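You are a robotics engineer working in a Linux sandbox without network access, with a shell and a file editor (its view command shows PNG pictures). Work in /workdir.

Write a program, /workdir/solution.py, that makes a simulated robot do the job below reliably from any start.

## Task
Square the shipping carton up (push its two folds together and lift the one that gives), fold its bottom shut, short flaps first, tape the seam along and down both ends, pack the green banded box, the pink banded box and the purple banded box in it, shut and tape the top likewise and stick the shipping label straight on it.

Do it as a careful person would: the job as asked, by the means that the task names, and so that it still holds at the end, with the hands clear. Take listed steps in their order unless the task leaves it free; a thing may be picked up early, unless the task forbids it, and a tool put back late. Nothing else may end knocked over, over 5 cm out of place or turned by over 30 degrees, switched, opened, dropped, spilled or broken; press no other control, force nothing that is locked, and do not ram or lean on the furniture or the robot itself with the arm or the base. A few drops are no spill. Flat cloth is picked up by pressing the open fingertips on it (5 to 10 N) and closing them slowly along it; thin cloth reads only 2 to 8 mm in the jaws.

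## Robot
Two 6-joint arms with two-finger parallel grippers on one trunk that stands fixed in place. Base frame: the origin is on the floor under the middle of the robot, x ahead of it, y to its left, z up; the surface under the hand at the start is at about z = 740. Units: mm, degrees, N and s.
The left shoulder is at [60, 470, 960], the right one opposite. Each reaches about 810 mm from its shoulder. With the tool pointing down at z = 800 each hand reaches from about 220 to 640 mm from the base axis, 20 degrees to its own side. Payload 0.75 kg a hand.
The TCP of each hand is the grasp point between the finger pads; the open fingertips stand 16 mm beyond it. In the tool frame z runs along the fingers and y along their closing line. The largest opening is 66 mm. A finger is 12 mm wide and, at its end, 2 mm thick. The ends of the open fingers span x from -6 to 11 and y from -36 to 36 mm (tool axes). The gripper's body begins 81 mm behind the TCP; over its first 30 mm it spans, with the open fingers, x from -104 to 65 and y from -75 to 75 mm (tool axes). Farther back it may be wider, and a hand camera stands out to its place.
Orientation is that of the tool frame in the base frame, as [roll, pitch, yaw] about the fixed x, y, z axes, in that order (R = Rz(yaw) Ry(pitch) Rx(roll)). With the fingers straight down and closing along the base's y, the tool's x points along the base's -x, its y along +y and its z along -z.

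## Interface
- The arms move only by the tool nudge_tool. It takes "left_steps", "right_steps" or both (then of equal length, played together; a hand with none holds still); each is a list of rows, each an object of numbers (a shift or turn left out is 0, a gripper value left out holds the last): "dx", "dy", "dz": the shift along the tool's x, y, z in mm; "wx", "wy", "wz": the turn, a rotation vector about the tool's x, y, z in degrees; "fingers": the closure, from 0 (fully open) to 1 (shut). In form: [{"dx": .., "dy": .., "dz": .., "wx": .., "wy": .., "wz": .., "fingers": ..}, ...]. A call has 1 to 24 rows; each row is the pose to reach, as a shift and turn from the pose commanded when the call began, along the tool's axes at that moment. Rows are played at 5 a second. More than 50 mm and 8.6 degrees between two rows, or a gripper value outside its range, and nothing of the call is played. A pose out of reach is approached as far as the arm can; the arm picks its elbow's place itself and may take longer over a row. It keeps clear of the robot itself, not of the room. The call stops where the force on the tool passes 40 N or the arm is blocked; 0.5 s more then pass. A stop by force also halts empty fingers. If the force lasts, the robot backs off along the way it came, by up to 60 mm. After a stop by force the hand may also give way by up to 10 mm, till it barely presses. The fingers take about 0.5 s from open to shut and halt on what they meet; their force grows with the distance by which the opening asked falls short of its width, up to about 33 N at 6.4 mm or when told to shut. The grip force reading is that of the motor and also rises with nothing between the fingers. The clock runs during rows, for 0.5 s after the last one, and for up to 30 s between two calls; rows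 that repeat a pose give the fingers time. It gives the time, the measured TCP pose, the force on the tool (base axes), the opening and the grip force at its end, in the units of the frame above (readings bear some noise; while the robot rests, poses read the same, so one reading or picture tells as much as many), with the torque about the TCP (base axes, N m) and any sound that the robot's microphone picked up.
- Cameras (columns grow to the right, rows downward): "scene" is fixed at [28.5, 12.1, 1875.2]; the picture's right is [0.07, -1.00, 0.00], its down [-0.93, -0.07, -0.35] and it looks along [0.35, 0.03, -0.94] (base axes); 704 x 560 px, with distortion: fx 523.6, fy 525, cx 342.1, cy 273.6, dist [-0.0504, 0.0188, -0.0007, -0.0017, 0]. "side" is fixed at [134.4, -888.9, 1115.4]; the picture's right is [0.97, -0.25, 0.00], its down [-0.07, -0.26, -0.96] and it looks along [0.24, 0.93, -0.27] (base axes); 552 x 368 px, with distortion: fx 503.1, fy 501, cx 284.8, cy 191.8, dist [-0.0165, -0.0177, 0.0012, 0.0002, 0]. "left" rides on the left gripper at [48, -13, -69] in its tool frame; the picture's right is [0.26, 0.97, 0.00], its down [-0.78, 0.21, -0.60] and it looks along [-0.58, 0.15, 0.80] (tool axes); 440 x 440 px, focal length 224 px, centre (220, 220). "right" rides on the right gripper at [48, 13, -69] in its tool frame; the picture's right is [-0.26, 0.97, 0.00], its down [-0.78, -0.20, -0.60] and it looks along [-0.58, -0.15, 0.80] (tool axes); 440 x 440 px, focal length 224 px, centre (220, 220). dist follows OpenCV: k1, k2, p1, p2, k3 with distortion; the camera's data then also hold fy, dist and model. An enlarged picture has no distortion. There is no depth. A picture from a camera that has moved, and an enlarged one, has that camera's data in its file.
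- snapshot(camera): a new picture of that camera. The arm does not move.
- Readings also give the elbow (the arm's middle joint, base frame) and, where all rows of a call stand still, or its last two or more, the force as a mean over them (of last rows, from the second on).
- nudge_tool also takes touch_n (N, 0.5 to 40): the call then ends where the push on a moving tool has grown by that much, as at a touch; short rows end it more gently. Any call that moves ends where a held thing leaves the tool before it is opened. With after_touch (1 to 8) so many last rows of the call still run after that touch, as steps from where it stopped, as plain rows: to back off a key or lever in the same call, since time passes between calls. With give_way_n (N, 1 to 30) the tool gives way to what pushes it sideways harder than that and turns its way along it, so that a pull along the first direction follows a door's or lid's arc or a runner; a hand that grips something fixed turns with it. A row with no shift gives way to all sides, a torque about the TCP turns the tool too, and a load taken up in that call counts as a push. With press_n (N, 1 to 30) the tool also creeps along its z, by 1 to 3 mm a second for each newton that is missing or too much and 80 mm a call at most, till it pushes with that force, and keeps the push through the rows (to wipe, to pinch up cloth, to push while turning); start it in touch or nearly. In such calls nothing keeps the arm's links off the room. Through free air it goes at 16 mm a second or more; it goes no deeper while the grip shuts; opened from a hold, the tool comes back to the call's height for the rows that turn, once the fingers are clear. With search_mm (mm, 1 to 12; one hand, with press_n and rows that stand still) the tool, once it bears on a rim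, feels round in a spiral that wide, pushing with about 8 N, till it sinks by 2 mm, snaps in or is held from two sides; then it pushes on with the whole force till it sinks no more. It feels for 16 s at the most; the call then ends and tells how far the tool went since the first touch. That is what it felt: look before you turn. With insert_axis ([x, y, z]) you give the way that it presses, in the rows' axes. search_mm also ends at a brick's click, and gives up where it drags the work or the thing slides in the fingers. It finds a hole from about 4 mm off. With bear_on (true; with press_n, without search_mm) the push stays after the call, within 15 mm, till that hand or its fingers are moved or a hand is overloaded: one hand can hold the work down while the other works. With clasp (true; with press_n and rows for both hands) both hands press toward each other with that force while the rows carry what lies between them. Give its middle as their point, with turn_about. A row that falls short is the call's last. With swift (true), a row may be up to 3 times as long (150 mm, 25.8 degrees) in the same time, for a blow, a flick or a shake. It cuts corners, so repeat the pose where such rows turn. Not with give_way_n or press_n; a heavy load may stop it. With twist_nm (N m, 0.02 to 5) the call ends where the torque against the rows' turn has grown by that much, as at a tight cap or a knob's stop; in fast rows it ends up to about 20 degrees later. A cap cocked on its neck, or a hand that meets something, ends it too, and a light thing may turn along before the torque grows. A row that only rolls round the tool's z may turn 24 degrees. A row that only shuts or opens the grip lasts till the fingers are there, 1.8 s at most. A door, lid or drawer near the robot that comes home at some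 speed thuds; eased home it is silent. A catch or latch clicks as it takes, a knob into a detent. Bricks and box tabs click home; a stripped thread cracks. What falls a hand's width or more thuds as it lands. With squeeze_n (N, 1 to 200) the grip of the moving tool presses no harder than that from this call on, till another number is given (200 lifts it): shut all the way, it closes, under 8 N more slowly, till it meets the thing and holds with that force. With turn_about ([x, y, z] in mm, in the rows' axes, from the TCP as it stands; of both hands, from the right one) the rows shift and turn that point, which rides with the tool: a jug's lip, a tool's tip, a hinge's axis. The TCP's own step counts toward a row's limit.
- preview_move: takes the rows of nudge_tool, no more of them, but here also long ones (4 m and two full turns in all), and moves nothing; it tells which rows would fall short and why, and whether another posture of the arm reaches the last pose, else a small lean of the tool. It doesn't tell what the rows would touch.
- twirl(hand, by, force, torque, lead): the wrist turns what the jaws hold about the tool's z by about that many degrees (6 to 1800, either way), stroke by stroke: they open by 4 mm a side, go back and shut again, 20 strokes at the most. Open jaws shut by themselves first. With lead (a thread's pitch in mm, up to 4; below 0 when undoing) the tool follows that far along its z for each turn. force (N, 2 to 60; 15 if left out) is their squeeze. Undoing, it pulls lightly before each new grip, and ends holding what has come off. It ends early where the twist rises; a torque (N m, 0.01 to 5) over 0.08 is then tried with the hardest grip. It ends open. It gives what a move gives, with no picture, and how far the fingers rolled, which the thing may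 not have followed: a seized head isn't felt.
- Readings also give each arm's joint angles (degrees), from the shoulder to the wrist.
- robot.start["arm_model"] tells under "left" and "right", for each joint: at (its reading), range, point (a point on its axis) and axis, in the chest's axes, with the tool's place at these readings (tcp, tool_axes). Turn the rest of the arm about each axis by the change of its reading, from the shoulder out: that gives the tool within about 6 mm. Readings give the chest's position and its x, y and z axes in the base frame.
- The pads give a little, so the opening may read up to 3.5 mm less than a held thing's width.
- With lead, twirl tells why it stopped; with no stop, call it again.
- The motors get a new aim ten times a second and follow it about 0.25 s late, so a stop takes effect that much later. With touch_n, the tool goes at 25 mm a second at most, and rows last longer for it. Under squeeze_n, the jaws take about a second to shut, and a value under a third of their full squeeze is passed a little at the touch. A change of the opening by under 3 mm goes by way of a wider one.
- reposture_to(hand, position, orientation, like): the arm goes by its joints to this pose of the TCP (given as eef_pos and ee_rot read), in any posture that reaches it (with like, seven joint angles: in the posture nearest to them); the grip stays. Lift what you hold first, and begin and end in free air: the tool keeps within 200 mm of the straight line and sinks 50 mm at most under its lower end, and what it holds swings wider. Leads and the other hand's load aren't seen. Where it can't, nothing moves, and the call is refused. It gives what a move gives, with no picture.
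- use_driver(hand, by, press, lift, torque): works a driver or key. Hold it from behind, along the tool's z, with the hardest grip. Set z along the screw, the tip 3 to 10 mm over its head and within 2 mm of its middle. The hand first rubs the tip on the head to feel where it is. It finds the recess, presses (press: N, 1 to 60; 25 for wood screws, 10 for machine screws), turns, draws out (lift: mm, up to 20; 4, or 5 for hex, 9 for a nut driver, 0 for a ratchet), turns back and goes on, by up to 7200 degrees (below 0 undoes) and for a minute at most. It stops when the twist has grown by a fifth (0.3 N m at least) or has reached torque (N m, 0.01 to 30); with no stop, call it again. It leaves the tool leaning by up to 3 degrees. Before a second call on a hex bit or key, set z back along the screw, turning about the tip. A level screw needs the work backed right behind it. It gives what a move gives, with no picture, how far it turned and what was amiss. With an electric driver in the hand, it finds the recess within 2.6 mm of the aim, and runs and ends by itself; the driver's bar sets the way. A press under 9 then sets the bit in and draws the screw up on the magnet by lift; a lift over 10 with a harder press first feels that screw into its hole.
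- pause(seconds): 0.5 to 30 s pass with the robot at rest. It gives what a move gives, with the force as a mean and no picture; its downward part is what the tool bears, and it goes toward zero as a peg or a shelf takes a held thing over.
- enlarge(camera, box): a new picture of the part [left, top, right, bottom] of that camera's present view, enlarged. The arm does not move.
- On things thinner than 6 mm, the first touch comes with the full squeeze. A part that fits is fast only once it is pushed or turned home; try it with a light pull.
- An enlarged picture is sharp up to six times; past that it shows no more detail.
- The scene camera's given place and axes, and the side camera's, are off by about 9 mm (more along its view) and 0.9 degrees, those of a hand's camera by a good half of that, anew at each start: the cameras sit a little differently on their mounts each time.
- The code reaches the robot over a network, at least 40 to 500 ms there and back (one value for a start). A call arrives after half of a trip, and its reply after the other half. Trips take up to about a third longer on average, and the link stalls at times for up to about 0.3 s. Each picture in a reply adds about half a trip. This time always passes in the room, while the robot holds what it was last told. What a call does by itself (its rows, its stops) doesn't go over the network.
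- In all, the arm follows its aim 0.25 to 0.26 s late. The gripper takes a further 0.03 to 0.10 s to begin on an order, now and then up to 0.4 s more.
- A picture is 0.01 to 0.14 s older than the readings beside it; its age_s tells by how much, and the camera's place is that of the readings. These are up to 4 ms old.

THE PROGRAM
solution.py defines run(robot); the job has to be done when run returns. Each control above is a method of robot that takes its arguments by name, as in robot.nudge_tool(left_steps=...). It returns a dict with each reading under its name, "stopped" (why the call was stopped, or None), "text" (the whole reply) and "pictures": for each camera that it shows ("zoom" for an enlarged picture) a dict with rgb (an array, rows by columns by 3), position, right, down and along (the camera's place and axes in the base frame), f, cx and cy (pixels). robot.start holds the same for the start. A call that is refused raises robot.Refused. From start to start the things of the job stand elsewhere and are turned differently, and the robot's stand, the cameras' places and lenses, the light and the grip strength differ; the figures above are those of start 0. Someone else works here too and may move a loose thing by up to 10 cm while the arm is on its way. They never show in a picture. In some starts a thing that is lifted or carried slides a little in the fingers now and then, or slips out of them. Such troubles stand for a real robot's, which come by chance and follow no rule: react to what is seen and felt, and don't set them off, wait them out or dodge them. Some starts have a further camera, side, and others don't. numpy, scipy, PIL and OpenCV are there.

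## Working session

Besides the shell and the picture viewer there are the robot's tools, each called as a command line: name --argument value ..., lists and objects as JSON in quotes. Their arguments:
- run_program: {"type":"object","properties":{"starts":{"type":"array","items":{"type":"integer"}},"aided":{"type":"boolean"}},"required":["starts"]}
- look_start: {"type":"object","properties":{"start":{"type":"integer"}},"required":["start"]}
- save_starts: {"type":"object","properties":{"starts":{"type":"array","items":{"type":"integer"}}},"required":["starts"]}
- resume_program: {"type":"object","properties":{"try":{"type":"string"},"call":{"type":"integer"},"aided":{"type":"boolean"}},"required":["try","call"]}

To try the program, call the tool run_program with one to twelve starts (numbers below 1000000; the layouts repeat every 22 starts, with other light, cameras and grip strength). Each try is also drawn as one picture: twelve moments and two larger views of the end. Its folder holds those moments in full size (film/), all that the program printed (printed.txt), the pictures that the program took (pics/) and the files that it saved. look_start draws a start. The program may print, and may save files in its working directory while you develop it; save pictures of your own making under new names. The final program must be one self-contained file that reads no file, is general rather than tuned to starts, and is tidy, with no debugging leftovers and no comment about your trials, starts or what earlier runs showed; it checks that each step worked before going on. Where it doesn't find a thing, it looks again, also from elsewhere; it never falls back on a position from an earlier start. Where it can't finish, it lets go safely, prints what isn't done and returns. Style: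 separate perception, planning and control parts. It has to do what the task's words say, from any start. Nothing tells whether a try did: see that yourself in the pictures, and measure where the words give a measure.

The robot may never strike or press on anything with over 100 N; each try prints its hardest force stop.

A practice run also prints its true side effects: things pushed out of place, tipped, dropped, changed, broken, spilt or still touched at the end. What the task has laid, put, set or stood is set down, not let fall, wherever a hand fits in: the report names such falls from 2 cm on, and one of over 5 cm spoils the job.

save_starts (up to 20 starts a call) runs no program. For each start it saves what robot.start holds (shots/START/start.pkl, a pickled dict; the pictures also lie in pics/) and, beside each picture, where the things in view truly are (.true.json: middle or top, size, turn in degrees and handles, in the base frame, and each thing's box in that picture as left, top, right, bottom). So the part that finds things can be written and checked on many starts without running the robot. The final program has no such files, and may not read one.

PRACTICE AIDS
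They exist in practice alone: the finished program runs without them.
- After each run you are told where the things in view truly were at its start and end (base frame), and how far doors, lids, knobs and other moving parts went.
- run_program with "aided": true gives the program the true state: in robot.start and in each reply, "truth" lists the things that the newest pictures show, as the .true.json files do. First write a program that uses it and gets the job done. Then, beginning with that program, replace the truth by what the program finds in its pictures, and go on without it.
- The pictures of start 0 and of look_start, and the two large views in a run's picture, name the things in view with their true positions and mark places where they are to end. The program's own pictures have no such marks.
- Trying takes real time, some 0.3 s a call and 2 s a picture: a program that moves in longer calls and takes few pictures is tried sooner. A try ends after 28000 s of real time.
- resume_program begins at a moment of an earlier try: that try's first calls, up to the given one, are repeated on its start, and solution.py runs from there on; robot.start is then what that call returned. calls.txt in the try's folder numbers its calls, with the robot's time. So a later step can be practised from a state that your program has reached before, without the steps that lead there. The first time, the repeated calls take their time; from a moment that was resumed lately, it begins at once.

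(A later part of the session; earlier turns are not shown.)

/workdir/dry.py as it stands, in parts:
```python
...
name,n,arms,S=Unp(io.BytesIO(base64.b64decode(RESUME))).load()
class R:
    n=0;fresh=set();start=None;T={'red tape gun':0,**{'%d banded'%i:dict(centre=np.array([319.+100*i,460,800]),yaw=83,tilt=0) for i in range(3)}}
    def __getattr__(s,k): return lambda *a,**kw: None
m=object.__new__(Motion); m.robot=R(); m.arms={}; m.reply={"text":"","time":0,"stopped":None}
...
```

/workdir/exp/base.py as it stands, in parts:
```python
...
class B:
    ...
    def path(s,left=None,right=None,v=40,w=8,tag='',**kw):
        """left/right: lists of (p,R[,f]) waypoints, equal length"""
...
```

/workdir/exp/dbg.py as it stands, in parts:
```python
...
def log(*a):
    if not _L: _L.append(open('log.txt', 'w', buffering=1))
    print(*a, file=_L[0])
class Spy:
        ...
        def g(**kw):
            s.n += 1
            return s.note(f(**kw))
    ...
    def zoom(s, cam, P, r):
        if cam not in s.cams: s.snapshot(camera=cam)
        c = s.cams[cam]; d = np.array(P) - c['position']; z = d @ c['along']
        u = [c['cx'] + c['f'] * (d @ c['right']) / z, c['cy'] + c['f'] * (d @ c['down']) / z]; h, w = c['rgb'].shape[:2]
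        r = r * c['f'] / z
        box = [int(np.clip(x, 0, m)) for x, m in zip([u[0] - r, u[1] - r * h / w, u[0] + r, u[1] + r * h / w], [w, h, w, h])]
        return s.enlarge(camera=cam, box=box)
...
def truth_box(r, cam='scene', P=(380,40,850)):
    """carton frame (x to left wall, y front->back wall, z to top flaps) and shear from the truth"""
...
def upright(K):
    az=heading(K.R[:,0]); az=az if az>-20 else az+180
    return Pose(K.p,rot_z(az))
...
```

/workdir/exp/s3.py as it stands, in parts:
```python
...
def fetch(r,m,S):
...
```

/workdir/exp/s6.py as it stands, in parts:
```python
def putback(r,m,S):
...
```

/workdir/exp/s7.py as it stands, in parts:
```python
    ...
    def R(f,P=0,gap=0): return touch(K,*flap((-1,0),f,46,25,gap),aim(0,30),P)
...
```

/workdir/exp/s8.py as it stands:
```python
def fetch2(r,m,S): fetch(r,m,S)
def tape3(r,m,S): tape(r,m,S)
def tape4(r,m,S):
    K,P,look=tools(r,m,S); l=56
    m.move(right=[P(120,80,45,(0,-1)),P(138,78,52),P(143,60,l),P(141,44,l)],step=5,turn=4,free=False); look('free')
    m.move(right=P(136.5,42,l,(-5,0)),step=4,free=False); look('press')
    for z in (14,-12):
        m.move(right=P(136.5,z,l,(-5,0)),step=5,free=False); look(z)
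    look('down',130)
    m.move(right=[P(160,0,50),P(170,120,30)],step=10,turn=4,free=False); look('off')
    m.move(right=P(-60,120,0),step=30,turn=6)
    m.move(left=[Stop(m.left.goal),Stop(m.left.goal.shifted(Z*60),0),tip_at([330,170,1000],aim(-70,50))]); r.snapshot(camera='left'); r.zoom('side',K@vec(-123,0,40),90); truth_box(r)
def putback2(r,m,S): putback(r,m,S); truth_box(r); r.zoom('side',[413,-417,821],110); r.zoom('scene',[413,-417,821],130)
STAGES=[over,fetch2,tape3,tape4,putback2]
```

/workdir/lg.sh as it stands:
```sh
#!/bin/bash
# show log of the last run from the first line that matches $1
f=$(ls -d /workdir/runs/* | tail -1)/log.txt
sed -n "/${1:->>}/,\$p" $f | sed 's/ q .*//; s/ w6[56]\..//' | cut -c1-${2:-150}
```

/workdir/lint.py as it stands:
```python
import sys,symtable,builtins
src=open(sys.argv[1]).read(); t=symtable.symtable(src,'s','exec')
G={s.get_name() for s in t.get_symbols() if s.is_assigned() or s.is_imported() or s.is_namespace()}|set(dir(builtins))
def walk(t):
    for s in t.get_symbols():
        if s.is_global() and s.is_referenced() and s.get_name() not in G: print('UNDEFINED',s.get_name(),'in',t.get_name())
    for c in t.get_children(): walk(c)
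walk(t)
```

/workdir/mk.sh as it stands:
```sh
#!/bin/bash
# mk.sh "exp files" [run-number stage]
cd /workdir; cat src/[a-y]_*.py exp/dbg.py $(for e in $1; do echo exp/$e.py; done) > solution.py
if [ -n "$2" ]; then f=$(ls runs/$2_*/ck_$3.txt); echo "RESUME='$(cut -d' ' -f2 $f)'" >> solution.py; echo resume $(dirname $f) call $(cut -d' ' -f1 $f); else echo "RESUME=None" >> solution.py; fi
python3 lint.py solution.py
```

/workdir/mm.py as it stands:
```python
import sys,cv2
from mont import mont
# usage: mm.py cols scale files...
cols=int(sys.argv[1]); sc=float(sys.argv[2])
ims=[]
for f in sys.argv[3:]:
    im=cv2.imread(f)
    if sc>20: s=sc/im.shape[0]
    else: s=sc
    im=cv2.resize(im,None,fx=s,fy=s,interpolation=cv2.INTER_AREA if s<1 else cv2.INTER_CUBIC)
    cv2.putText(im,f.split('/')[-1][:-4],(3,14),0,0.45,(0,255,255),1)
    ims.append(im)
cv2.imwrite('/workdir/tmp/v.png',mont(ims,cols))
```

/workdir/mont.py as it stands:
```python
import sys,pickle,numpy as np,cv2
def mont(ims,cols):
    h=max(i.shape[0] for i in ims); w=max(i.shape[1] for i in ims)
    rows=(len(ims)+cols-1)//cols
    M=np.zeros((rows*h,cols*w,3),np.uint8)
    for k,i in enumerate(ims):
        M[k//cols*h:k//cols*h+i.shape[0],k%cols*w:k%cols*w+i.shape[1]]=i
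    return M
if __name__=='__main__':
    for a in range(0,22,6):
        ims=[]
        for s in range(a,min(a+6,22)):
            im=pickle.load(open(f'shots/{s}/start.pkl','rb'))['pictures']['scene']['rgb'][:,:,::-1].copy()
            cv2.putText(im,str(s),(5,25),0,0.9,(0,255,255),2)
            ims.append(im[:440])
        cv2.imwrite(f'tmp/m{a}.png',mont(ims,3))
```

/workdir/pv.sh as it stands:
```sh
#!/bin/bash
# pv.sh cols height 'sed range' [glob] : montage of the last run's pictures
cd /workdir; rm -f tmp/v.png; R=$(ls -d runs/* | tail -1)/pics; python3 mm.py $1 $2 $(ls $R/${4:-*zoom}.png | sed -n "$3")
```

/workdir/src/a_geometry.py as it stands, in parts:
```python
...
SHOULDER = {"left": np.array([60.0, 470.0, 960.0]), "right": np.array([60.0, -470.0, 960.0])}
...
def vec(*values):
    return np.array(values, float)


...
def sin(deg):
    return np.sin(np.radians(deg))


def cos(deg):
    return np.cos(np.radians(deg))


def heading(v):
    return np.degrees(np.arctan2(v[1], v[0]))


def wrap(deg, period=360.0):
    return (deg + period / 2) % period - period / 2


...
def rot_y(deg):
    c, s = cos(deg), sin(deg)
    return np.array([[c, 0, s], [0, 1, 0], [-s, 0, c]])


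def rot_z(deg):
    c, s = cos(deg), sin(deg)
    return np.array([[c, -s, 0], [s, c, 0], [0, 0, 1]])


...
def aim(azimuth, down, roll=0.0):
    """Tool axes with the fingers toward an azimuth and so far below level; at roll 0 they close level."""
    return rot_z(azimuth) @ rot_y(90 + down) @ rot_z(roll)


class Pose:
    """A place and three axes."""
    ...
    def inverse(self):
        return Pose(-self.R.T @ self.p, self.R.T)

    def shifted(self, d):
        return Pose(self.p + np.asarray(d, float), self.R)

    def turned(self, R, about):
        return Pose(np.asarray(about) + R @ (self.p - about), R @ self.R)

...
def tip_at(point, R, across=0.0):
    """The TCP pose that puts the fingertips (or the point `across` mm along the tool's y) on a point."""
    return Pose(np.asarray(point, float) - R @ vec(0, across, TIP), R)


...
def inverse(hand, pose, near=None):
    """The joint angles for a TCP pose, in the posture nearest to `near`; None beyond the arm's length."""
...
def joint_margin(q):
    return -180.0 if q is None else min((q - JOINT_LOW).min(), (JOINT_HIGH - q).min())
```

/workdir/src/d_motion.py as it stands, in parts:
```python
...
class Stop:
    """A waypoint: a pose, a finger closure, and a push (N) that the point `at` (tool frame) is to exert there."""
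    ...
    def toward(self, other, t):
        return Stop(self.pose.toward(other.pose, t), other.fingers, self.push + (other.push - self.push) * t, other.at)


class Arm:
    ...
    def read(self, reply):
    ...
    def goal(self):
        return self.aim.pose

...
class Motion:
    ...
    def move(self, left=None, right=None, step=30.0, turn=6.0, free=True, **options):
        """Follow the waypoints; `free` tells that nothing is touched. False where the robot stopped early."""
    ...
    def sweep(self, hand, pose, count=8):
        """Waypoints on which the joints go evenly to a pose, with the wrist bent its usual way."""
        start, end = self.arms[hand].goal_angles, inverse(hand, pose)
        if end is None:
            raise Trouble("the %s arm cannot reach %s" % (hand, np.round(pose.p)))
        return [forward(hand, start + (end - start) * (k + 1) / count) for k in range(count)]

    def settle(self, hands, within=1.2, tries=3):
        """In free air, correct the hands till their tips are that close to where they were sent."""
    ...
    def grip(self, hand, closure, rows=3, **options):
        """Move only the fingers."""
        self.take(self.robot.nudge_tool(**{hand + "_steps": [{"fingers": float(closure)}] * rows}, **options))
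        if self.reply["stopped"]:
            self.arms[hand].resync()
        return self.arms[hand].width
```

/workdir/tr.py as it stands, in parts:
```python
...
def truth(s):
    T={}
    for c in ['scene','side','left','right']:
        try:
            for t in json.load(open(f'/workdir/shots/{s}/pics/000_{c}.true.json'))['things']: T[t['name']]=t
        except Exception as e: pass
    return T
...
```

```bash
cd /workdir; ./lg.sh '>>' 150 | sed 's/x_z.*th [0-9]*//; s/..B=90 //g' | grep '>>\|!!'; ./pv.sh 4 330 '1,20p'
```

```text
>> ==== fetch2
#317 >> box [350.4 -34.1 806.2] az 143.3  baT=53 frT=52 leT=89 riT=89
>> w 21.6
>> TROUBLE the right arm cannot reach [ 433. -259.  998.]
```

View /workdir/tmp/v.png

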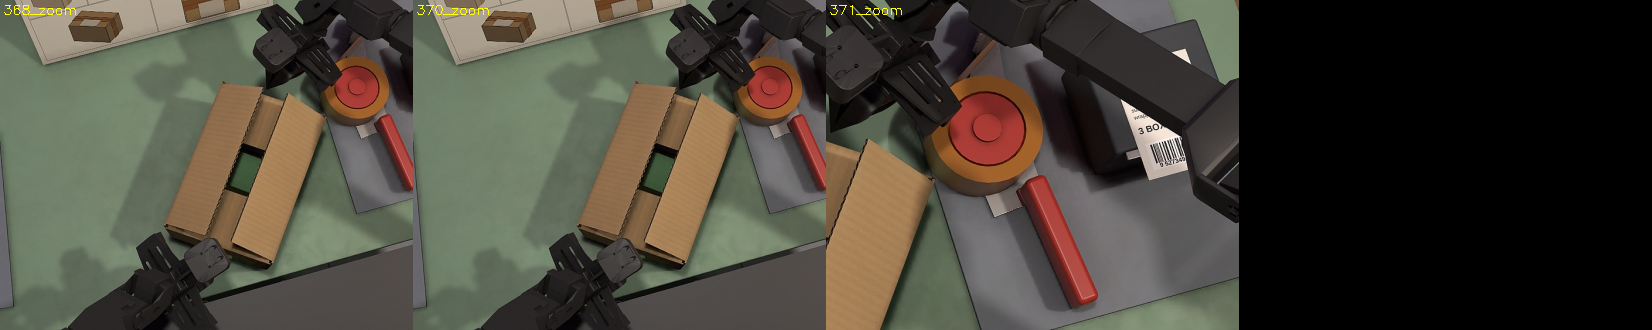

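```bash
cd /workdir; cat tr.py; cat > tmp/g1.py <<'EOF'
import sys; sys.path.insert(0,'/workdir')
import numpy as np
exec(open('/workdir/src/a_geometry.py').read()); np.set_printoptions(precision=0,suppress=True,linewidth=200)
from tr import *
RO=vec(138,-52,775)
def gun_at(K,x,z,lean,y=0):
    xg=-(sin(lean)*X+cos(lean)*Z); R=np.c_[xg,np.cross(Y,xg),Y]
    return K@Pose(vec(x,y,z)-R@RO,R)
H=Pose([-50,-17.5,771],aim(0,58,180)); N=vec(148,-52,746)
if __name__=='__main__':
  for s in range(22):
    T=truth(s); g=[v for k,v in T.items() if 'gun' in k and 'board' not in k][0]; l=[v for k,v in T.items() if 'label' in k and 'feeder' not in k]
    print(s,g['centre'],g['yaw'],[(v['centre'],v['yaw']) for v in l],[(v['centre'],v['yaw']) for k,v in T.items() if 'gun board' in k])
  G=Pose([415,-268,0],rot_z(5)); up=lambda p,d,yaw=0: (G@Pose().turned(rot_z(yaw)@rot_y(p),N)).shifted(d)@H
  K=Pose([350,-35,806.5],rot_z(143)); near=None
  for P in [up(p,[-p*.8,0,0]) for p in (0,30,60)]+[up(68,[-80,10,40]),up(75,[-130,30,110],-35),up(85,[-130,50,170],-80),gun_at(K,-185,60,-10,110)@H,gun_at(K,-160,8,-15)@H,gun_at(K,0,79,10)@H,gun_at(K,136,-12,56)@H]:
    near=inverse('right',P,near); print(P.p,near,int(np.linalg.norm(P.p-200*P.R[:,2]-SHOULDER['right'])))
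EOF
python3 tmp/g1.py
```

```text
import json,pickle
def truth(s):
    T={}
    for c in ['scene','side','left','right']:
        try:
            for t in json.load(open(f'/workdir/shots/{s}/pics/000_{c}.true.json'))['things']: T[t['name']]=t
        except Exception as e: pass
    return T
def start(s): return pickle.load(open(f'/workdir/shots/{s}/start.pkl','rb'))Traceback (most recent call last):
  File "/workdir/tmp/g1.py", line 12, in <module>
    T=truth(s); g=[v for k,v in T.items() if 'gun' in k and 'board' not in k][0]; l=[v for k,v in T.items() if 'label' in k and 'feeder' not in k]
                  ~~~~~~~~~~~~~~~~~~~~~~~~~~~~~~~~~~~~~~~~~~~~~~~~~~~~~~~~~~~^^^
IndexError: list index out of range
```

```bash
cd /workdir; python3 - <<'EOF'
s=open('tmp/g1.py').read()
s=s.replace("and 'board' not in k][0]","and 'board' not in k]").replace("g['centre'],g['yaw'],","[(v['centre'],v['yaw']) for v in g],")
open('tmp/g1.py','w').write(s)
EOF
python3 tmp/g1.py | sed 's/\.0//g'
```

```text
0 [] [([406, -404, 821], -88)] []
1 [([511, -275, 775], 5)] [([513, -417, 821], -90)] []
2 [([416, -256, 775], -1)] [([402, -398, 821], -96)] [([424, -330, 743], -96)]
3 [([413, -260, 775], -2)] [([397, -402, 821], -97)] []
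4 [] [([415, -408, 821], -94)] []
5 [([393, -263, 775], 7)] [([399, -405, 821], -88)] []
6 [([445, -257, 775], 5)] [([448, -399, 821], -90)] []
7 [] [([399, -411, 821], -96)] []
8 [([400, -267, 775], 4)] [([400, -409, 821], -91)] [([416, -339, 743], -91)]
9 [] [([413, -417, 821], -90)] []
10 [([378, -266, 775], 18)] [([412, -404, 821], -77)] []
11 [] [([413, -422, 821], -88)] []
12 [([418, -280, 775], 4)] [([417, -422, 821], -91)] []
13 [([403, -260, 775], -1)] [([390, -401, 821], -96)] []
14 [] [([413, -417, 821], -90)] []
15 [] [([413, -417, 821], -90)] []
16 [] [([454, -413, 821], -92)] []
17 [] [([413, -406, 821], -86)] []
18 [([409, -279, 775], 5)] [([411, -421, 821], -90)] []
19 [([411, -275, 775], 5)] [([413, -417, 821], -90)] []
20 [([397, -268, 775], 19)] [([433, -405, 821], -76)] []
21 [([413, -263, 775], 3)] [([410, -405, 821], -92)] []
[ 367. -290.  771.] [  40.   20.  140. -109.   19.  -39.] 264
[ 382. -286.  867.] [  30.   12.  114. -181.  -53.   26.] 379
[ 439. -279.  930.] [  23.   35.   68. -171. -104.   18.] 533
[ 433. -267.  979.] [  24.   39.   54. -167. -121.   22.] 564
[ 431. -233. 1054.] [  19.   34.   51. -143. -121.   61.] 570
[ 472. -255. 1115.] [   8.   20.   68. -127.  -98.   88.] 534
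[ 487. -271. 1046.] [   9.    1.  110. -114.  -46.  102.] 392
[ 546. -177.  987.] [  19.   20.   96. -107.  -38.  104.] 448
[ 353.  -33. 1077.] [ 61.   2. 103. -35.  21.  29.] 421
[135. 132. 928.] [101.  47.  70. -80.  69.  52.] 529
```

```bash
cd /workdir; cat > tmp/g2.py <<'EOF'
import sys; sys.path.insert(0,'/workdir'); sys.path.insert(0,'/workdir/tmp')
from g1 import *
Gs=[]
for s in range(22):
    l=truth(s)['shipping label']; a=l['yaw']+90
    Gs.append(Pose(np.r_[l['centre'][:2],0]+rot_z(a)@vec(-2,142,0),rot_z(a+5)))
def nose(p,yaw,at): R=rot_z(yaw)@rot_y(p); return Pose(np.array(at)-R@N,R)@H
K=Pose([350,-30,806.5],rot_z(145))
def path(G,x1,y1,p2,y2,x2,z2):
    n=G@N; a=heading(G.R[:,0])
    P=[nose(p,a+(y1-a)*(p/60)**2,n+(vec(x1,n[1],746)-n)*p/60) for p in range(0,61,5)]
    for W in (nose(p2,y2,(x2,n[1]+20,z2)),gun_at(K,-200,110,-10,40)@H):
        A=P[-1]; P+=[A.toward(W,t/10) for t in range(1,11)]
    return P
def ev(P,show=False):
    near=inverse('right',P[0]); near=near if near is None or near[3]>-20 else inverse('right',P[0],near+[0,0,0,180,-2*near[4],180]); near=None if near is None else wrap(near); Q=[]
    for p in P:
        near=inverse('right',p,near)
        if near is None: return -99,0,0,0
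        Q.append(near)
    Q=np.array(Q)
    if show: print(Q[::3])
    return min(joint_margin(q) for q in Q),np.abs(np.diff(Q,axis=0)).max(),Q[:,2].min(),np.abs(Q[:,4]).min()
import itertools
res=[]
for a in itertools.product((440,470,500),(0,-15,-30),(65,75),(-50,-70),(440,480),(800,850)):
    e=np.array([ev(path(Gs[s],*a)) for s in (1,3,10,20,14,12)]); res.append((e[:,0].min(),e[:,1].max(),e[:,2].min(),a))
for r in sorted(res,key=lambda r:-r[0])[:12]: print(np.round(r[:3]),r[3])
a=sorted(res,key=lambda r:-r[0])[0][3]
for s in range(22): print(s,np.array(ev(path(Gs[s],*a))),inverse('right',Gs[s]@H),inverse('right',(Gs[s]@H).shifted(Z*100)))
ev(path(Gs[14],*a),True)
EOF
python3 tmp/g2.py
```

```text
[-60.  72.  64.] (440, 0, 65, -50, 440, 850)
[-60.  72.  47.] (440, 0, 65, -50, 480, 850)
[-60.  72.  77.] (440, 0, 65, -70, 440, 800)
[-60.  72.  69.] (440, 0, 65, -70, 440, 850)
[-60.  72.  64.] (440, 0, 65, -70, 480, 800)
[-60.  72.  55.] (440, 0, 65, -70, 480, 850)
[-60.  70.  64.] (440, -15, 65, -50, 440, 850)
[-60.  70.  47.] (440, -15, 65, -50, 480, 850)
[-60.  70.  77.] (440, -15, 65, -70, 440, 800)
[-60.  70.  69.] (440, -15, 65, -70, 440, 850)
[-60.  70.  64.] (440, -15, 65, -70, 480, 800)
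[-60.  70.  55.] (440, -15, 65, -70, 480, 850)
0 [-60.  37.  68.  15.] [  43.   19.  142. -113.   20.  -35.] [  43.   -2.  139.  -50.   24. -101.]
1 [-60.  40.  70.  12.] [ 29.  27. 123. -89.  12. -71.] [  29.   11.  121.  -35.   22. -126.]
2 [-60.  27.  70.  20.] [ 45.  21. 136. -92.  22. -47.] [ 45.   3. 134. -50.  30. -93.]
3 [-60.  27.  71.  21.] [ 45.  21. 137. -92.  23. -46.] [ 45.   2. 134. -50.  30. -92.]
4 [-60.  31.  70.  18.] [ 42.  21. 137. -99.  20. -45.] [ 42.   2. 134. -50.  27. -98.]
5 [-60.  38.  68.  16.] [  44.   19.  143. -113.   20.  -33.] [ 44.  -3. 140. -51.  24. -99.]
6 [-60.  36.  68.  16.] [  38.   23.  133. -100.   17.  -50.] [  38.    5.  131.  -46.   24. -108.]
7 [-60.  29.  71.  19.] [ 44.  20. 138. -97.  22. -43.] [ 44.   1. 136. -51.  29. -93.]
8 [-60.  34.  69.  17.] [  43.   19.  141. -107.   21.  -37.] [ 43.  -1. 139. -51.  26. -97.]
9 [-60.  37.  70.  15.] [  40.   19.  141. -113.   19.  -36.] [  40.   -1.  139.  -50.   23. -102.]
10 [-60.  66.  64.   9.] [  38.   17.  148. -144.   18.  -17.] [  38.   -7.  145.  -44.   15. -120.]
11 [-60.  43.  70.  14.] [  38.   19.  143. -120.   19.  -31.] [  38.   -3.  141.  -50.   21. -105.]
12 [-60.  37.  71.  15.] [  39.   20.  140. -112.   19.  -37.] [  39.   -1.  138.  -50.   23. -103.]
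13 [-60.  27.  70.  21.] [ 46.  20. 138. -94.  23. -43.] [ 46.   1. 136. -51.  30. -91.]
14 [-60.  37.  70.  15.] [  40.   19.  141. -113.   19.  -36.] [  40.   -1.  139.  -50.   23. -102.]
15 [-60.  37.  70.  15.] [  40.   19.  141. -113.   19.  -36.] [  40.   -1.  139.  -50.   23. -102.]
16 [-60.  36.  70.  16.] [  36.   23.  132. -100.   17.  -51.] [  36.    5.  130.  -45.   24. -109.]
17 [-60.  41.  67.  14.] [  41.   19.  142. -119.   19.  -32.] [  41.   -2.  140.  -49.   22. -105.]
18 [-60.  39.  71.  15.] [  39.   19.  142. -115.   19.  -34.] [  39.   -2.  139.  -50.   23. -102.]
19 [-60.  37.  70.  15.] [  40.   19.  141. -113.   19.  -36.] [  40.   -1.  139.  -50.   23. -102.]
20 [-60.  72.  64.   7.] [  35.   18.  145. -149.   16.  -17.] [  35.   -4.  143.  -37.   14. -130.]
21 [-60.  32.  69.  17.] [  42.   20.  139. -103.   20.  -42.] [ 42.   1. 136. -50.  26. -98.]
[[  40.   19.  141.   67.  -19.  144.]
 [  37.    8.  134.  158.  -25.   51.]
 [  33.    6.  122.  179.  -50.   30.]
 [  29.   11.  107.  186.  -73.   25.]
 [  26.   21.   91.  192.  -93.   24.]
 [  23.   21.   84.  198.  -98.   37.]
 [  22.   22.   78.  205. -100.   52.]
 [  20.   22.   72.  210. -100.   67.]
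 [  17.   21.   72.  218.  -92.   82.]
 [  14.   18.   77.  227.  -79.   95.]
 [  13.   14.   83.  233.  -62.  109.]]
```

```bash
cd /workdir; sed -i 's/    near=inverse(.right.,P\[0\]); near=near if.*Q=\[\]/    near=inverse("right",P[0]); Q=[]/' tmp/g2.py; python3 tmp/g2.py | cut -c1-60 | sed -n '1,8p;13,16p;23p;33,50p'
```

```text
[26. 69. 72.] (440, -30, 65, -50, 440, 800)
[26. 69. 64.] (440, -30, 65, -50, 440, 850)
[26. 69. 58.] (440, -30, 65, -50, 480, 800)
[26. 69. 77.] (440, -30, 65, -70, 440, 800)
[26. 69. 69.] (440, -30, 65, -70, 440, 850)
[26. 69. 64.] (440, -30, 65, -70, 480, 800)
[26. 69. 55.] (440, -30, 65, -70, 480, 850)
[26. 69. 79.] (440, -30, 75, -70, 440, 800)
0 [35. 36. 76. 15.] [  43.   19.  142. -113.   20.  -35.] [ 
1 [31. 40. 78. 12.] [ 29.  27. 123. -89.  12. -71.] [  29.  
2 [35. 27. 78. 21.] [ 45.  21. 136. -92.  22. -47.] [ 45.   
3 [34. 27. 78. 21.] [ 45.  21. 137. -92.  23. -46.] [ 45.   
10 [29. 64. 72. 10.] [  38.   17.  148. -144.   18.  -17.] [
20 [26. 69. 72.  8.] [  35.   18.  145. -149.   16.  -17.] [
21 [35. 32. 77. 17.] [  42.   20.  139. -103.   20.  -42.] [
[[  40.   19.  141. -113.   19.  -36.]
 [  38.    8.  133.  -23.   26. -125.]
 [  36.    9.  119.   -2.   51. -139.]
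 [  31.   15.  102.   10.   72. -138.]
 [  23.   22.   89.   22.   87. -131.]
 [  22.   22.   86.   25.   89. -126.]
 [  21.   22.   82.   27.   90. -120.]
 [  21.   23.   79.   30.   91. -114.]
 [  17.   21.   78.   38.   87. -103.]
 [  14.   18.   81.   48.   76.  -88.]
 [  13.   14.   84.   54.   61.  -73.]]
```

```bash
cd /workdir; cat >> tmp/g2.py <<'EOF'
print()
for a in ((470,-15,70,-60,460,810),(490,-20,70,-60,465,810),(470,-20,70,-60,455,810),(500,-10,70,-60,470,810)):
    e=np.array([ev(path(G,*a)) for G in Gs]); print(a,e[:,0].min(),e[:,2].min())
EOF
python3 tmp/g2.py | tail -4
python3 - <<'EOF'
s=open('/workdir/exp/s8.py').read()
s=s.replace("def fetch2(r,m,S): fetch(r,m,S)",'''N=vec(148,-52,746)
def lifting(G,H,up=0):
    n=G@N; a=heading(G.R[:,0])
    def nose(p,yaw,at): R=rot_z(yaw)@rot_y(p); return Pose(np.array(at)-R@N,R)@H
    return [nose(p,a+(-15-a)*(p/60)**2,n+(vec(470,n[1],746)-n)*p/60+Z*up*min(1,p/20)) for p in range(0,61,10)],nose(70,-60,(460,n[1]+10,810))
def fetch2(r,m,S):
    K,th=truth_box(r); K=upright(K); S['K']=K
    r.zoom('scene',[411,-275,775],200); g=r.T['red tape gun']
    G=Pose([*g['centre'][:2],0],rot_z(g['yaw'])); H=Pose([-50,-17.5,771],aim(0,58,180)); g=G@H; S['H']=H; S['G']=G
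    m.move(right=m.right.goal.shifted([20,-100,100]))
    m.move(right=[Stop(p,0.3) for p in m.sweep('right',g.shifted([0,0,170]))],turn=8)
    m.move(right=g.shifted([0,0,60]));m.settle(['right'])
    m.move(right=g,step=10); m.grip('right',1); log('>> w',m.right.width)
    m.right.load,m.right.load_at=2,H.inverse()@vec(-50,-17,775)
    pivot,air=lifting(G,H)
    m.move(right=pivot[1:],step=12,turn=4,free=False)
    m.right.load,m.right.load_at=2.6,H.inverse()@vec(20,-10,775)
    m.move(right=[air,gun_at(K,-195,80,-10,60)@H],step=15,turn=5)
    hold=lambda z,P=0: Stop(K@tip_at([25,0,z],aim(180,55)),0,push=-Z*P)
    m.move(left=[m.left.goal.shifted(Z*170),hold(160)]); m.settle(['left'])
    m.move(left=[hold(100,3),hold(68,8)],step=8,free=False); truth_box(r)
''')
s=s.replace("def putback2(r,m,S): putback(r,m,S); truth_box(r); r.zoom('side',[413,-417,821],110); r.zoom('scene',[413,-417,821],130)",'''def putback2(r,m,S):
    K=S['K']; H=S['H']; G=S['G']; pivot,air=lifting(G,H,4)
    m.move(right=[gun_at(K,-195,120,-10,40)@H,air,pivot[-1].shifted(Z*8)],step=15,turn=5); m.settle(['right'],3)
    m.right.load,m.right.load_at=2,H.inverse()@vec(-30,-17,775)
    m.move(right=pivot[::-1],step=12,turn=4,free=False)
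    m.right.load=0; m.move(right=[pivot[0].shifted(-Z*2)]*2,free=False)
    m.grip('right',0.2); m.move(right=pivot[0].shifted(-60*pivot[0].R[:,2]),step=12); m.move(right=m.right.goal.shifted(Z*110))
    truth_box(r); r.zoom('side',[413,-417,821],110); r.zoom('scene',[413,-417,821],130); log('>> gun',r.T['red tape gun'])''')
open('/workdir/exp/s8.py','w').write(s)
EOF
sed -i "s/T={'red tape gun':0,/T={'red tape gun':dict(centre=[415,-268,775],yaw=5),/" dry.py
./mk.sh "s1 s2 s3 s4 s5 s6 s7 s8" 045 over; python3 dry.py "{k:Pose([350,-35,806.5],rot_z(143)) for k in ('fetch2','tape3','tape4','putback2')}" 2>&1 | tail -4
```

```text
(470, -15, 70, -60, 460, 810) 20.789602171378192 65.83187654576369
(490, -20, 70, -60, 465, 810) 21.23095341243493 63.9704414101933
(470, -20, 70, -60, 455, 810) 22.22722808310334 67.60199066639288
(500, -10, 70, -60, 470, 810) 17.876905494816782 61.17900778814413
resume runs/045_start14 call 315
fetch2 margin/reach/q5 {'right': array([ 26., 540.,  16.]), 'left': array([ 43., 485.,  13.])}
tape3 margin/reach/q5 {'left': array([ 41., 468.,  20.]), 'right': array([ 47., 497.,  16.])}
tape4 margin/reach/q5 {'right': array([ 24., 542.,  24.]), 'left': array([ 41., 451.,  40.])}
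putback2 margin/reach/q5 {'right': array([ 28., 525.,  16.])}
```

resume_program --try "045_start14" --call 315 --aided true

```text
start 14: the program ran to its end; ended at 944 s after 65 calls; force stops 0; side effects: none; picture: runs/047_start14/film.png
truly, at the start (base frame, mm): shipping carton middle [378.0, 113.0, 742.0], turned -90.0 degrees; green banded box middle [517.0, 448.0, 800.0], turned 81.0 degrees; shipping carton inside top [319.0, 113.0, 826.0], turned -90.0 degrees; pink banded box middle [418.0, 461.0, 800.0], turned 83.0 degrees; purple banded box middle [319.0, 473.0, 800.0], turned 85.0 degrees; shipping label middle [413.0, -417.0, 821.0], turned -90.0 degrees; shipping carton back bottom flap middle [271.0, -52.0, 751.0], turned to 0.0 degrees (shut 90.0, open 0.0); shipping carton back wall middle [378.0, -52.0, 751.0], turned to 178.0 degrees (shut 90.0, open 0.0); shipping carton right bottom flap middle [275.0, -90.0, 745.0], turned to -0.0 degrees (shut 90.0, open 0.0); shipping carton front bottom flap middle [271.0, 113.0, 742.0], turned to 0.0 degrees (shut 90.0, open 0.0); goods board middle [418.0, 461.0, 743.0], turned 83.0 degrees; shipping carton left bottom flap middle [275.0, 151.0, 749.0], turned to 0.0 degrees (shut 90.0, open 0.0); shipping carton right wall middle [378.0, -90.0, 745.0], turned to 2.0 degrees (shut 90.0, open 0.0); shipping carton left wall middle [378.0, 150.0, 749.0], turned to 2.0 degrees (shut 90.0, open 0.0); shipping carton back top flap middle [485.0, -52.0, 751.0], turned to 0.0 degrees (shut 90.0, open 0.0); shipping carton front top flap middle [485.0, 113.0, 742.0], turned to 0.0 degrees (shut 90.0, open 0.0)
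truly, at the end (base frame, mm): shipping carton middle [399.0, 35.0, 806.0], turned -37.0 degrees; shipping label middle [413.0, -417.0, 821.0], turned -90.0 degrees; red tape gun middle [420.0, -259.0, 775.0], turned 5.0 degrees; shipping carton left top flap middle [287.0, 15.0, 867.0], turned to 90.0 degrees (shut 90.0, open 0.0); tape gun board middle [428.0, -347.0, 743.0], turned -90.0 degrees; shipping carton back wall middle [302.0, -103.0, 806.0], turned to 91.8 degrees (shut 90.0, open 0.0); shipping carton back top flap middle [327.0, -70.0, 871.0], turned to 90.1 degrees (shut 90.0, open 0.0); label feeder middle [439.0, -417.0, 783.0], turned -90.0 degrees; shipping carton right top flap middle [414.0, -83.0, 867.0], turned to 90.0 degrees (shut 90.0, open 0.0); shipping carton front top flap middle [374.0, 1.0, 871.0], turned to 90.3 degrees (shut 90.0, open 0.0); shipping carton right wall middle [448.0, -107.0, 806.0], turned to 88.2 degrees (shut 90.0, open 0.0); shipping carton left wall middle [253.0, 39.0, 806.0], turned to 88.2 degrees (shut 90.0, open 0.0); goods board middle [418.0, 461.0, 743.0], turned 83.0 degrees
truly, parts that move: shipping carton back bottom flap turns from 90 (shut) to 0 (open) degrees: 0 at the start, 0 to 0 on the way, 0 at the end; shipping carton back wall turns from 90 (shut) to 0 (open) degrees: 178 at the start, 91.8 to 178 on the way, 91.8 at the end; shipping carton right bottom flap turns from 90 (shut) to 0 (open) degrees: -0 at the start, -0 to 89.8 on the way, 89.7 at the end; shipping carton front bottom flap turns from 90 (shut) to 0 (open) degrees: 0 at the start, 0 to 0 on the way, 0 at the end; shipping carton left bottom flap turns from 90 (shut) to 0 (open) degrees: 0 at the start, 0 to 0 on the way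, 0 at the end; shipping carton right wall turns from 90 (shut) to 0 (open) degrees: 2 at the start, 2 to 88.2 on the way, 88.2 at the end; shipping carton left wall turns from 90 (shut) to 0 (open) degrees: 2 at the start, 2 to 88.2 on the way, 88.2 at the end; shipping carton back top flap turns from 90 (shut) to 0 (open) degrees: 0 at the start, 0 to 90.3 on the way, 90.1 at the end
```

```bash
cd /workdir; ./lg.sh '>>' 150 | sed 's/x_z.*th [0-9]*//; s/..B=90 //g' | grep '>>\|!!'; ./pv.sh 4 330 '3,20p'
```

```text
>> ==== fetch2
#317 >> box [350.4 -34.1 806.2] az 143.3  baT=53 frT=52 leT=89 riT=89
>> w 21.8
#335 >> box [350.4 -34.2 806.2] az 143.4  baT=90 frT=90 leT=90 riT=90
>> checkpoint fetch2 335
>> ==== tape3
#336 >> box [350.4 -34.2 806.2] az 143.4  baT=90 frT=90 leT=90 riT=90
>> before roller [-160.5   -2.9   11.8] []
     !! ['heard: rip']
>> touch roller [-127.9   -2.4   14.2] ['heard: rip']
     !! ['heard: rip']
>> up roller [-124.7   -0.6   58.8] ['heard: rip']
>> corner roller [-113.9   -1.6   86.5] []
     !! ['heard: rip']
>> press roller [-117.3   -0.3   82.6] ['heard: rip']
     !! ['heard: rip, rip']
>> top roller [-52.4   0.8  82. ] ['heard: rip, rip']
     !! ['heard: rip, rip, rip']
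>> 20 roller [23.2  0.8 80.4] []
     !! ['heard: rip, rip, rip, rip']
     !! ['heard: rip']
>> 110 roller [119.3   1.9  77.6] ['heard: rip']
>> end roller [119.3   1.9  77.6] ['heard: rip']
>> checkpoint tape3 356
>> ==== tape4
#357 >> box [350.4 -34.3 806.2] az 143.3  baT=90 frT=90 leT=90 riT=90
>> free roller [148.8  -3.6  47.6] []
     !! ['heard: rip']
>> press roller [133.7  -3.7  46.3] ['heard: rip']
     !! ['heard: rip']
>> 14 roller [133.5  -3.3  25.4] ['heard: rip']
     !! ['heard: snap, rip']
>> -12 roller [133.7  -2.9  -0.5] ['heard: snap, rip']
>> down roller [133.7  -2.9  -0.5] ['heard: snap, rip']
     !! ['heard: snap']
>> off roller [176.9  -1.6 121.1] ['heard: snap']
#369 >> box [350.6 -34.1 806.2] az 143.2  baT=90 frT=90 leT=90 riT=90
>> checkpoint tape4 369
>> ==== putback2
#378 >> box [350.6 -34.1 806.2] az 143.2  baT=90 frT=90 leT=90 riT=90
>> gun {'name': 'red tape gun', 'centre': [420.0, -259.0, 775.0], 'size': [307.0, 125.0, 58.0], 'yaw': 5.0, 'tilt': 0, 'foot_top_z': [746.0, 804.0], '
>> checkpoint putback2 380
```

View /workdir/tmp/v.png

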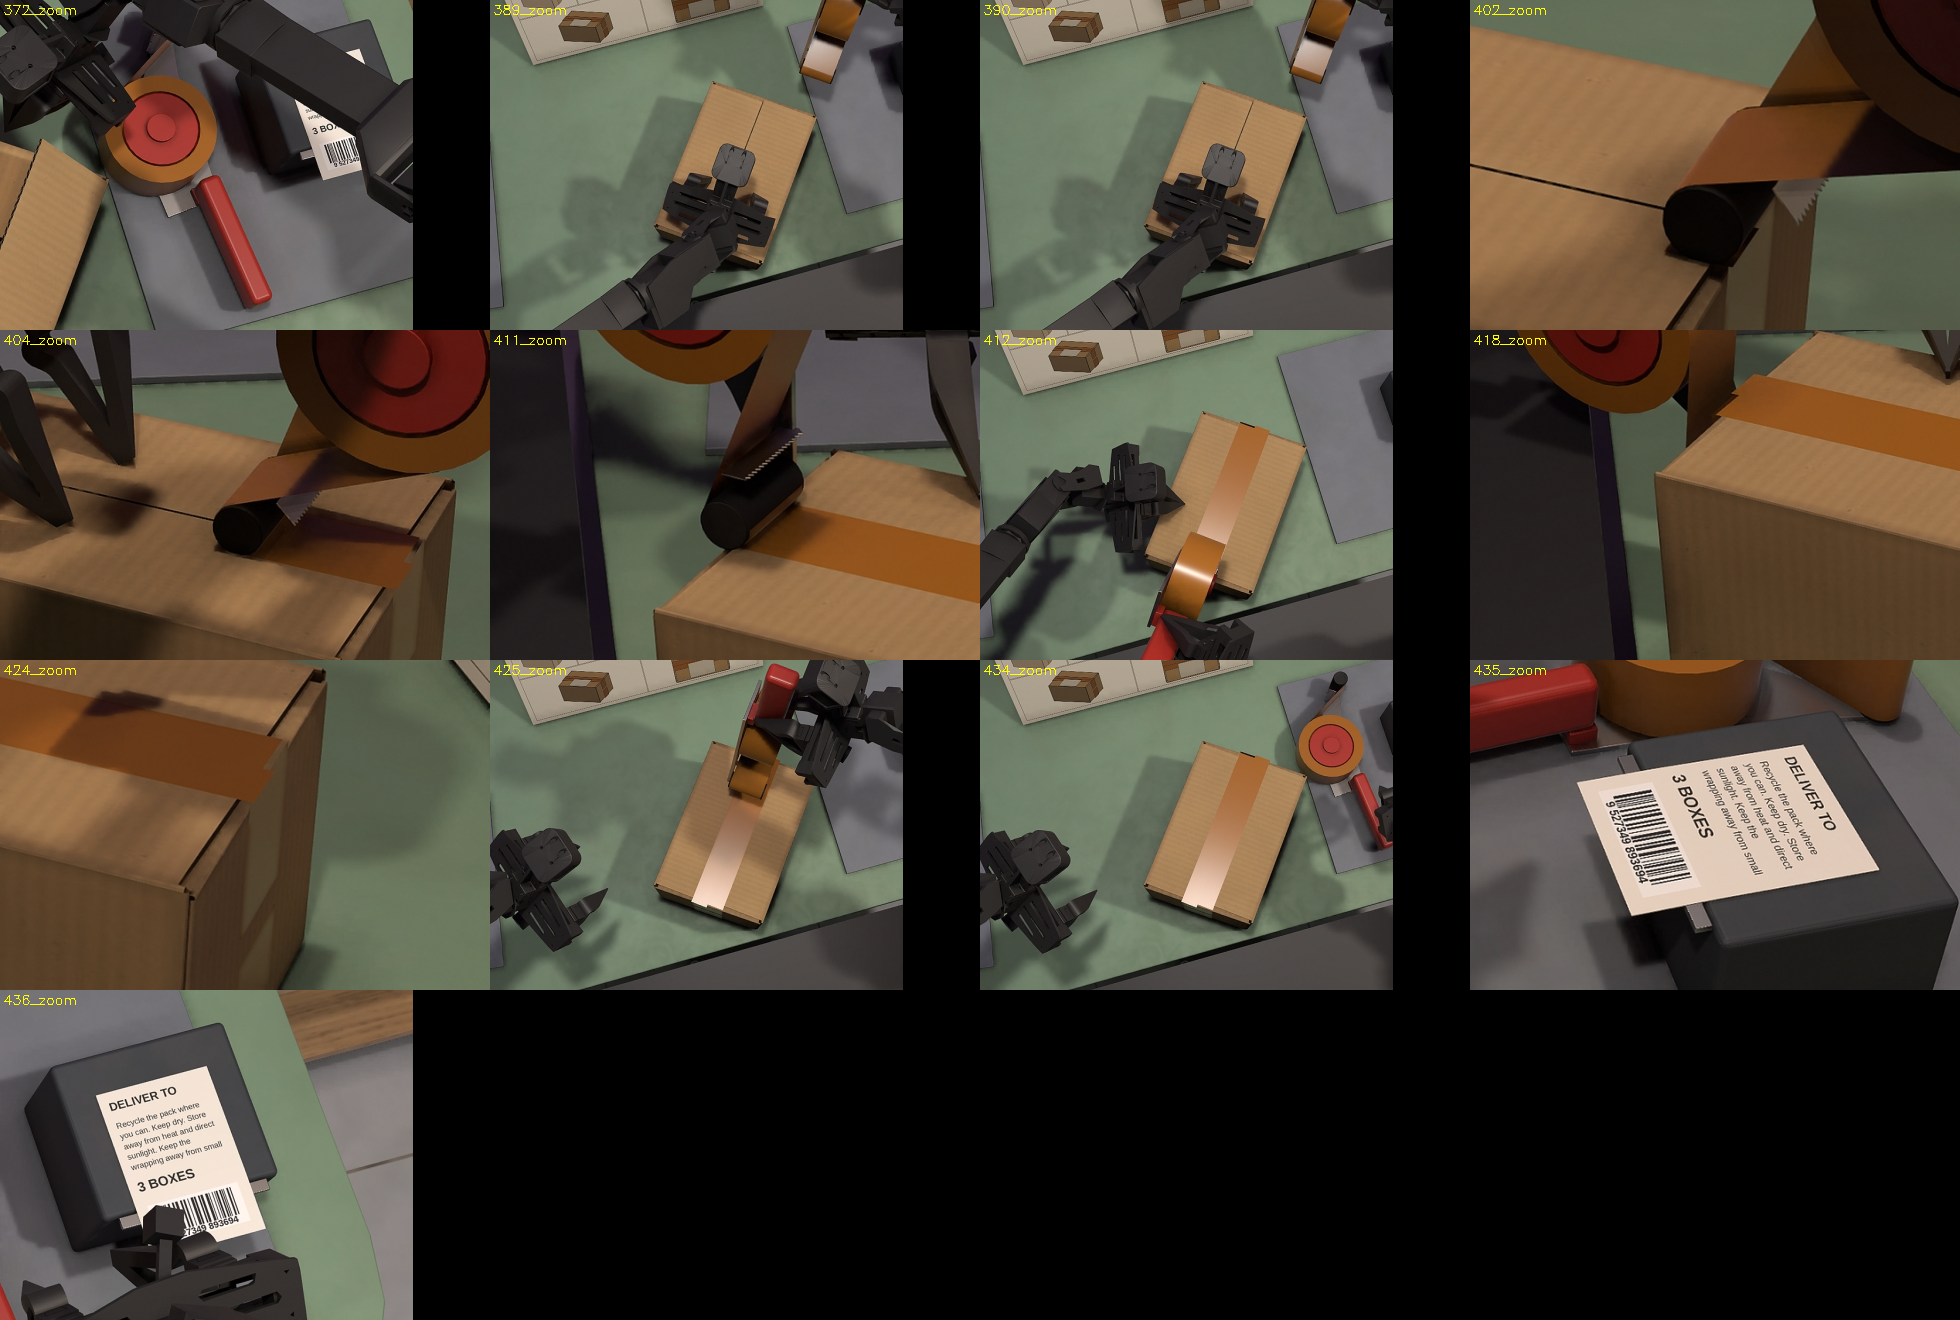

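```bash
cd /workdir; ls runs/047_start14/pics | grep -v json | tr '\n' ' '; grep -n "heard" runs/037_start14/log.txt | grep '>>' | cut -c1-110; python3 mm.py 3 560 runs/047_start14/pics/*_left.png runs/047_start14/pics/434_zoom.png; cat runs/047_start14/pics/436_zoom.true.json 2>/dev/null | head -c 1200
```

```text
369_zoom.png 370_scene.png 371_zoom.png 372_zoom.png 389_zoom.png 390_zoom.png 401_side.png 402_zoom.png 404_zoom.png 411_zoom.png 412_zoom.png 418_zoom.png 423_left.png 424_zoom.png 425_zoom.png 434_zoom.png 435_zoom.png 436_zoom.png 8:>> press roller [135.4  -2.6  53.5] ['heard: rip']
11:>> 28 roller [133.7  -2.1  45.5] ['heard: rip']
14:>> 14 roller [133.7  -2.9  30.2] ['heard: rip']
33:>> 90 roller [177.8  -3.4  98. ] ['heard: snap']
```

View /workdir/tmp/v.png

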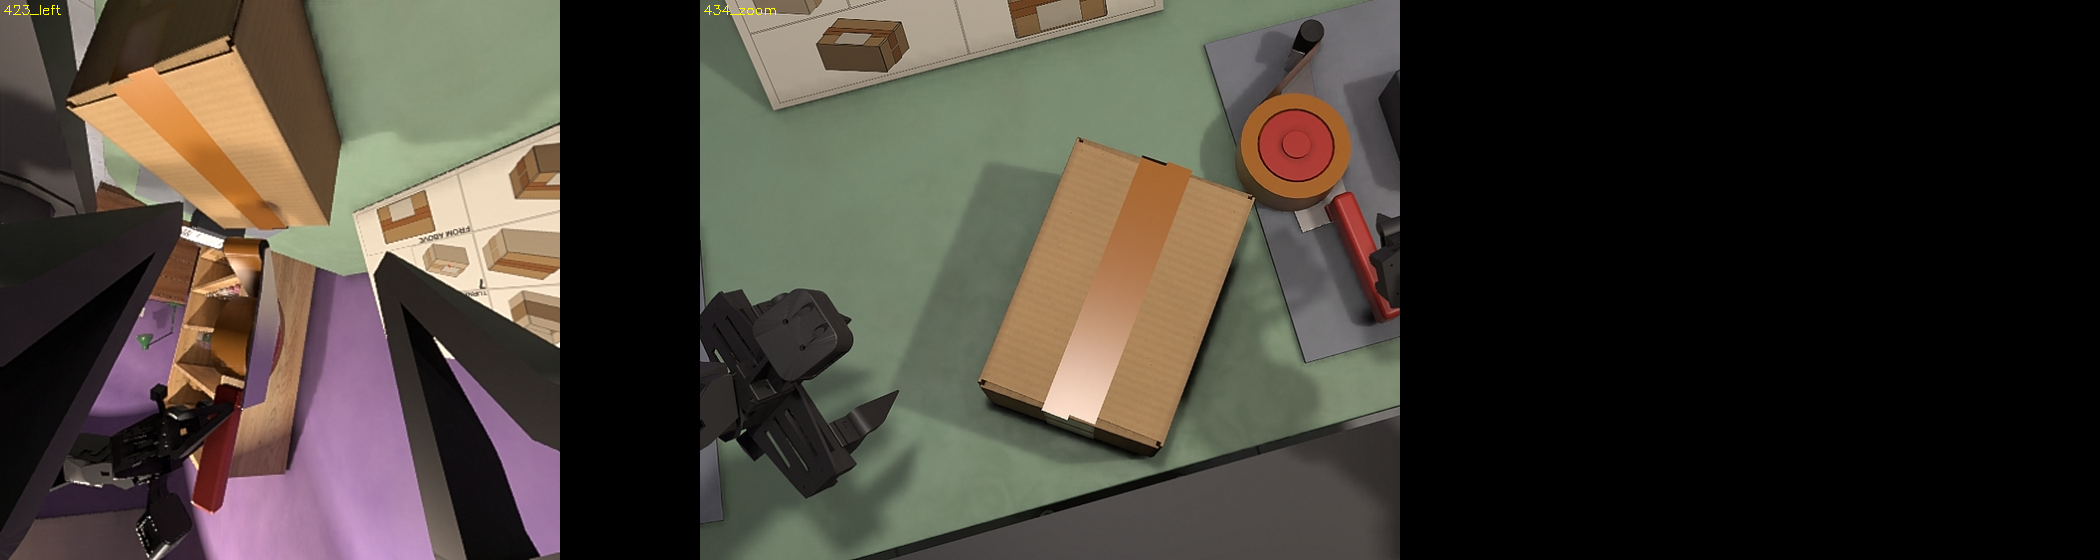

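```bash
cd /workdir; cat > exp/s9.py <<'EOF'
def peek(r,m,S):
    K,th=truth_box(r); K=upright(K)
    m.move(left=Stop(tip_at(K@vec(175,-45,50),aim(-45,35)),0)); r.snapshot(camera='left'); r.zoom('left',K@vec(123,0,0),85); r.zoom('side',K@vec(-123,0,0),100)
    m.move(left=Stop(tip_at([330,170,1000],aim(-70,50)),1))
def pinch(r,m,S):
    L=Pose([413,-417,821],rot_z(0)); roll=S['roll']=ROLL
    g=L@tip_at([-57+20,0,0],aim(0,25,roll)); g=g.shifted(-4.5*g.R[:,0]); S['HL']=L.inverse()@g
    pre=g.shifted([-45,0,8])
    m.move(right=[Stop(p,.45) for p in m.sweep('right',pre.shifted(Z*110))],turn=8)
    m.move(right=pre); m.settle(['right']); r.zoom('side',L@vec(-50,0,0),130)
    m.move(right=g,step=8); m.settle(['right']); r.zoom('side',L@vec(-50,0,0),130); r.snapshot(camera='right')
    log('>> w',m.grip('right',1)); r.zoom('side',L@vec(-50,0,0),130)
    for d in ((0,0,15),(0,0,35),(-10,0,60),(-20,0,100)):
        m.move(right=g.shifted(d),step=6,free=False); r.zoom('side',L@vec(-20,0,d[2]/2),130); log('>>',r.T.get('label'),m.right.width)
    r.snapshot(camera='right')
ROLL=90
STAGES=[putback2,peek,pinch]
EOF
for R in 90 -90; do sed -i "s/^ROLL=.*/ROLL=$R/" exp/s9.py; ./mk.sh "s1 s2 s3 s4 s5 s6 s7 s8 s9" 047 putback2; python3 dry.py "{k:Pose([350,-35,806.5],rot_z(143)) for k in ('peek','pinch')}" 2>&1 | tail -2; done
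python3 - <<'EOF'
import numpy as np
exec(open('/workdir/src/a_geometry.py').read()); np.set_printoptions(precision=0,suppress=True)
K=Pose([350,-35,806],rot_z(143))
for roll in (90,-90):
  for pitch in (25,35,45):
    print(roll,pitch,[inverse('right',P) for P in (tip_at([376,-417,821],aim(0,pitch,roll)),tip_at([310,-400,829],aim(-7,pitch,roll)),tip_at([476,-417,821],aim(14,pitch,roll)),K@tip_at([-37,42,70],aim(0,pitch,roll)))])
EOF
```

```text
resume runs/047_start14 call 380
peek margin/reach/q5 {'left': array([ 34., 347.,   3.])}
pinch margin/reach/q5 {'right': array([  4., 268.,  33.])}
resume runs/047_start14 call 380
peek margin/reach/q5 {'left': array([ 34., 347.,   3.])}
pinch margin/reach/q5 {'right': array([  5., 268.,  36.])}
90 25 [array([  24.,   24.,  165., -158.,   73.,  -86.]), array([  59.,   23.,  169., -118.,   70.,  -78.]), array([  1.,  24., 146., 166.,  56., -88.]), array([ 30.,  48.,  73.,  57.,  95., -37.])]
90 35 [array([  21.,   11.,  163., -157.,   49.,  -93.]), array([  51.,    6.,  169., -119.,   52.,  -95.]), array([  2.,  17., 144., 164.,  36., -84.]), array([ 32.,  43.,  75.,  50.,  90., -34.])]
90 45 [array([  18.,    3.,  158., -152.,   27., -103.]), array([  42.,   -5.,  166., -110.,   35., -116.]), array([  3.,  13., 139., 155.,  18., -74.]), array([ 35.,  39.,  77.,  42.,  84., -30.])]
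-90 25 [array([  24.,   24.,  165., -158.,   73.,   94.]), array([  59.,   23.,  169., -118.,   70.,  102.]), array([  1.,  24., 146., 166.,  56.,  92.]), array([ 30.,  48.,  73.,  57.,  95., 143.])]
-90 35 [array([  21.,   11.,  163., -157.,   49.,   87.]), array([  51.,    6.,  169., -119.,   52.,   85.]), array([  2.,  17., 144., 164.,  36.,  96.]), array([ 32.,  43.,  75.,  50.,  90., 146.])]
-90 45 [array([  18.,    3.,  158., -152.,   27.,   77.]), array([  42.,   -5.,  166., -110.,   35.,   64.]), array([  3.,  13., 139., 155.,  18., 106.]), array([ 35.,  39.,  77.,  42.,  84., 150.])]
```

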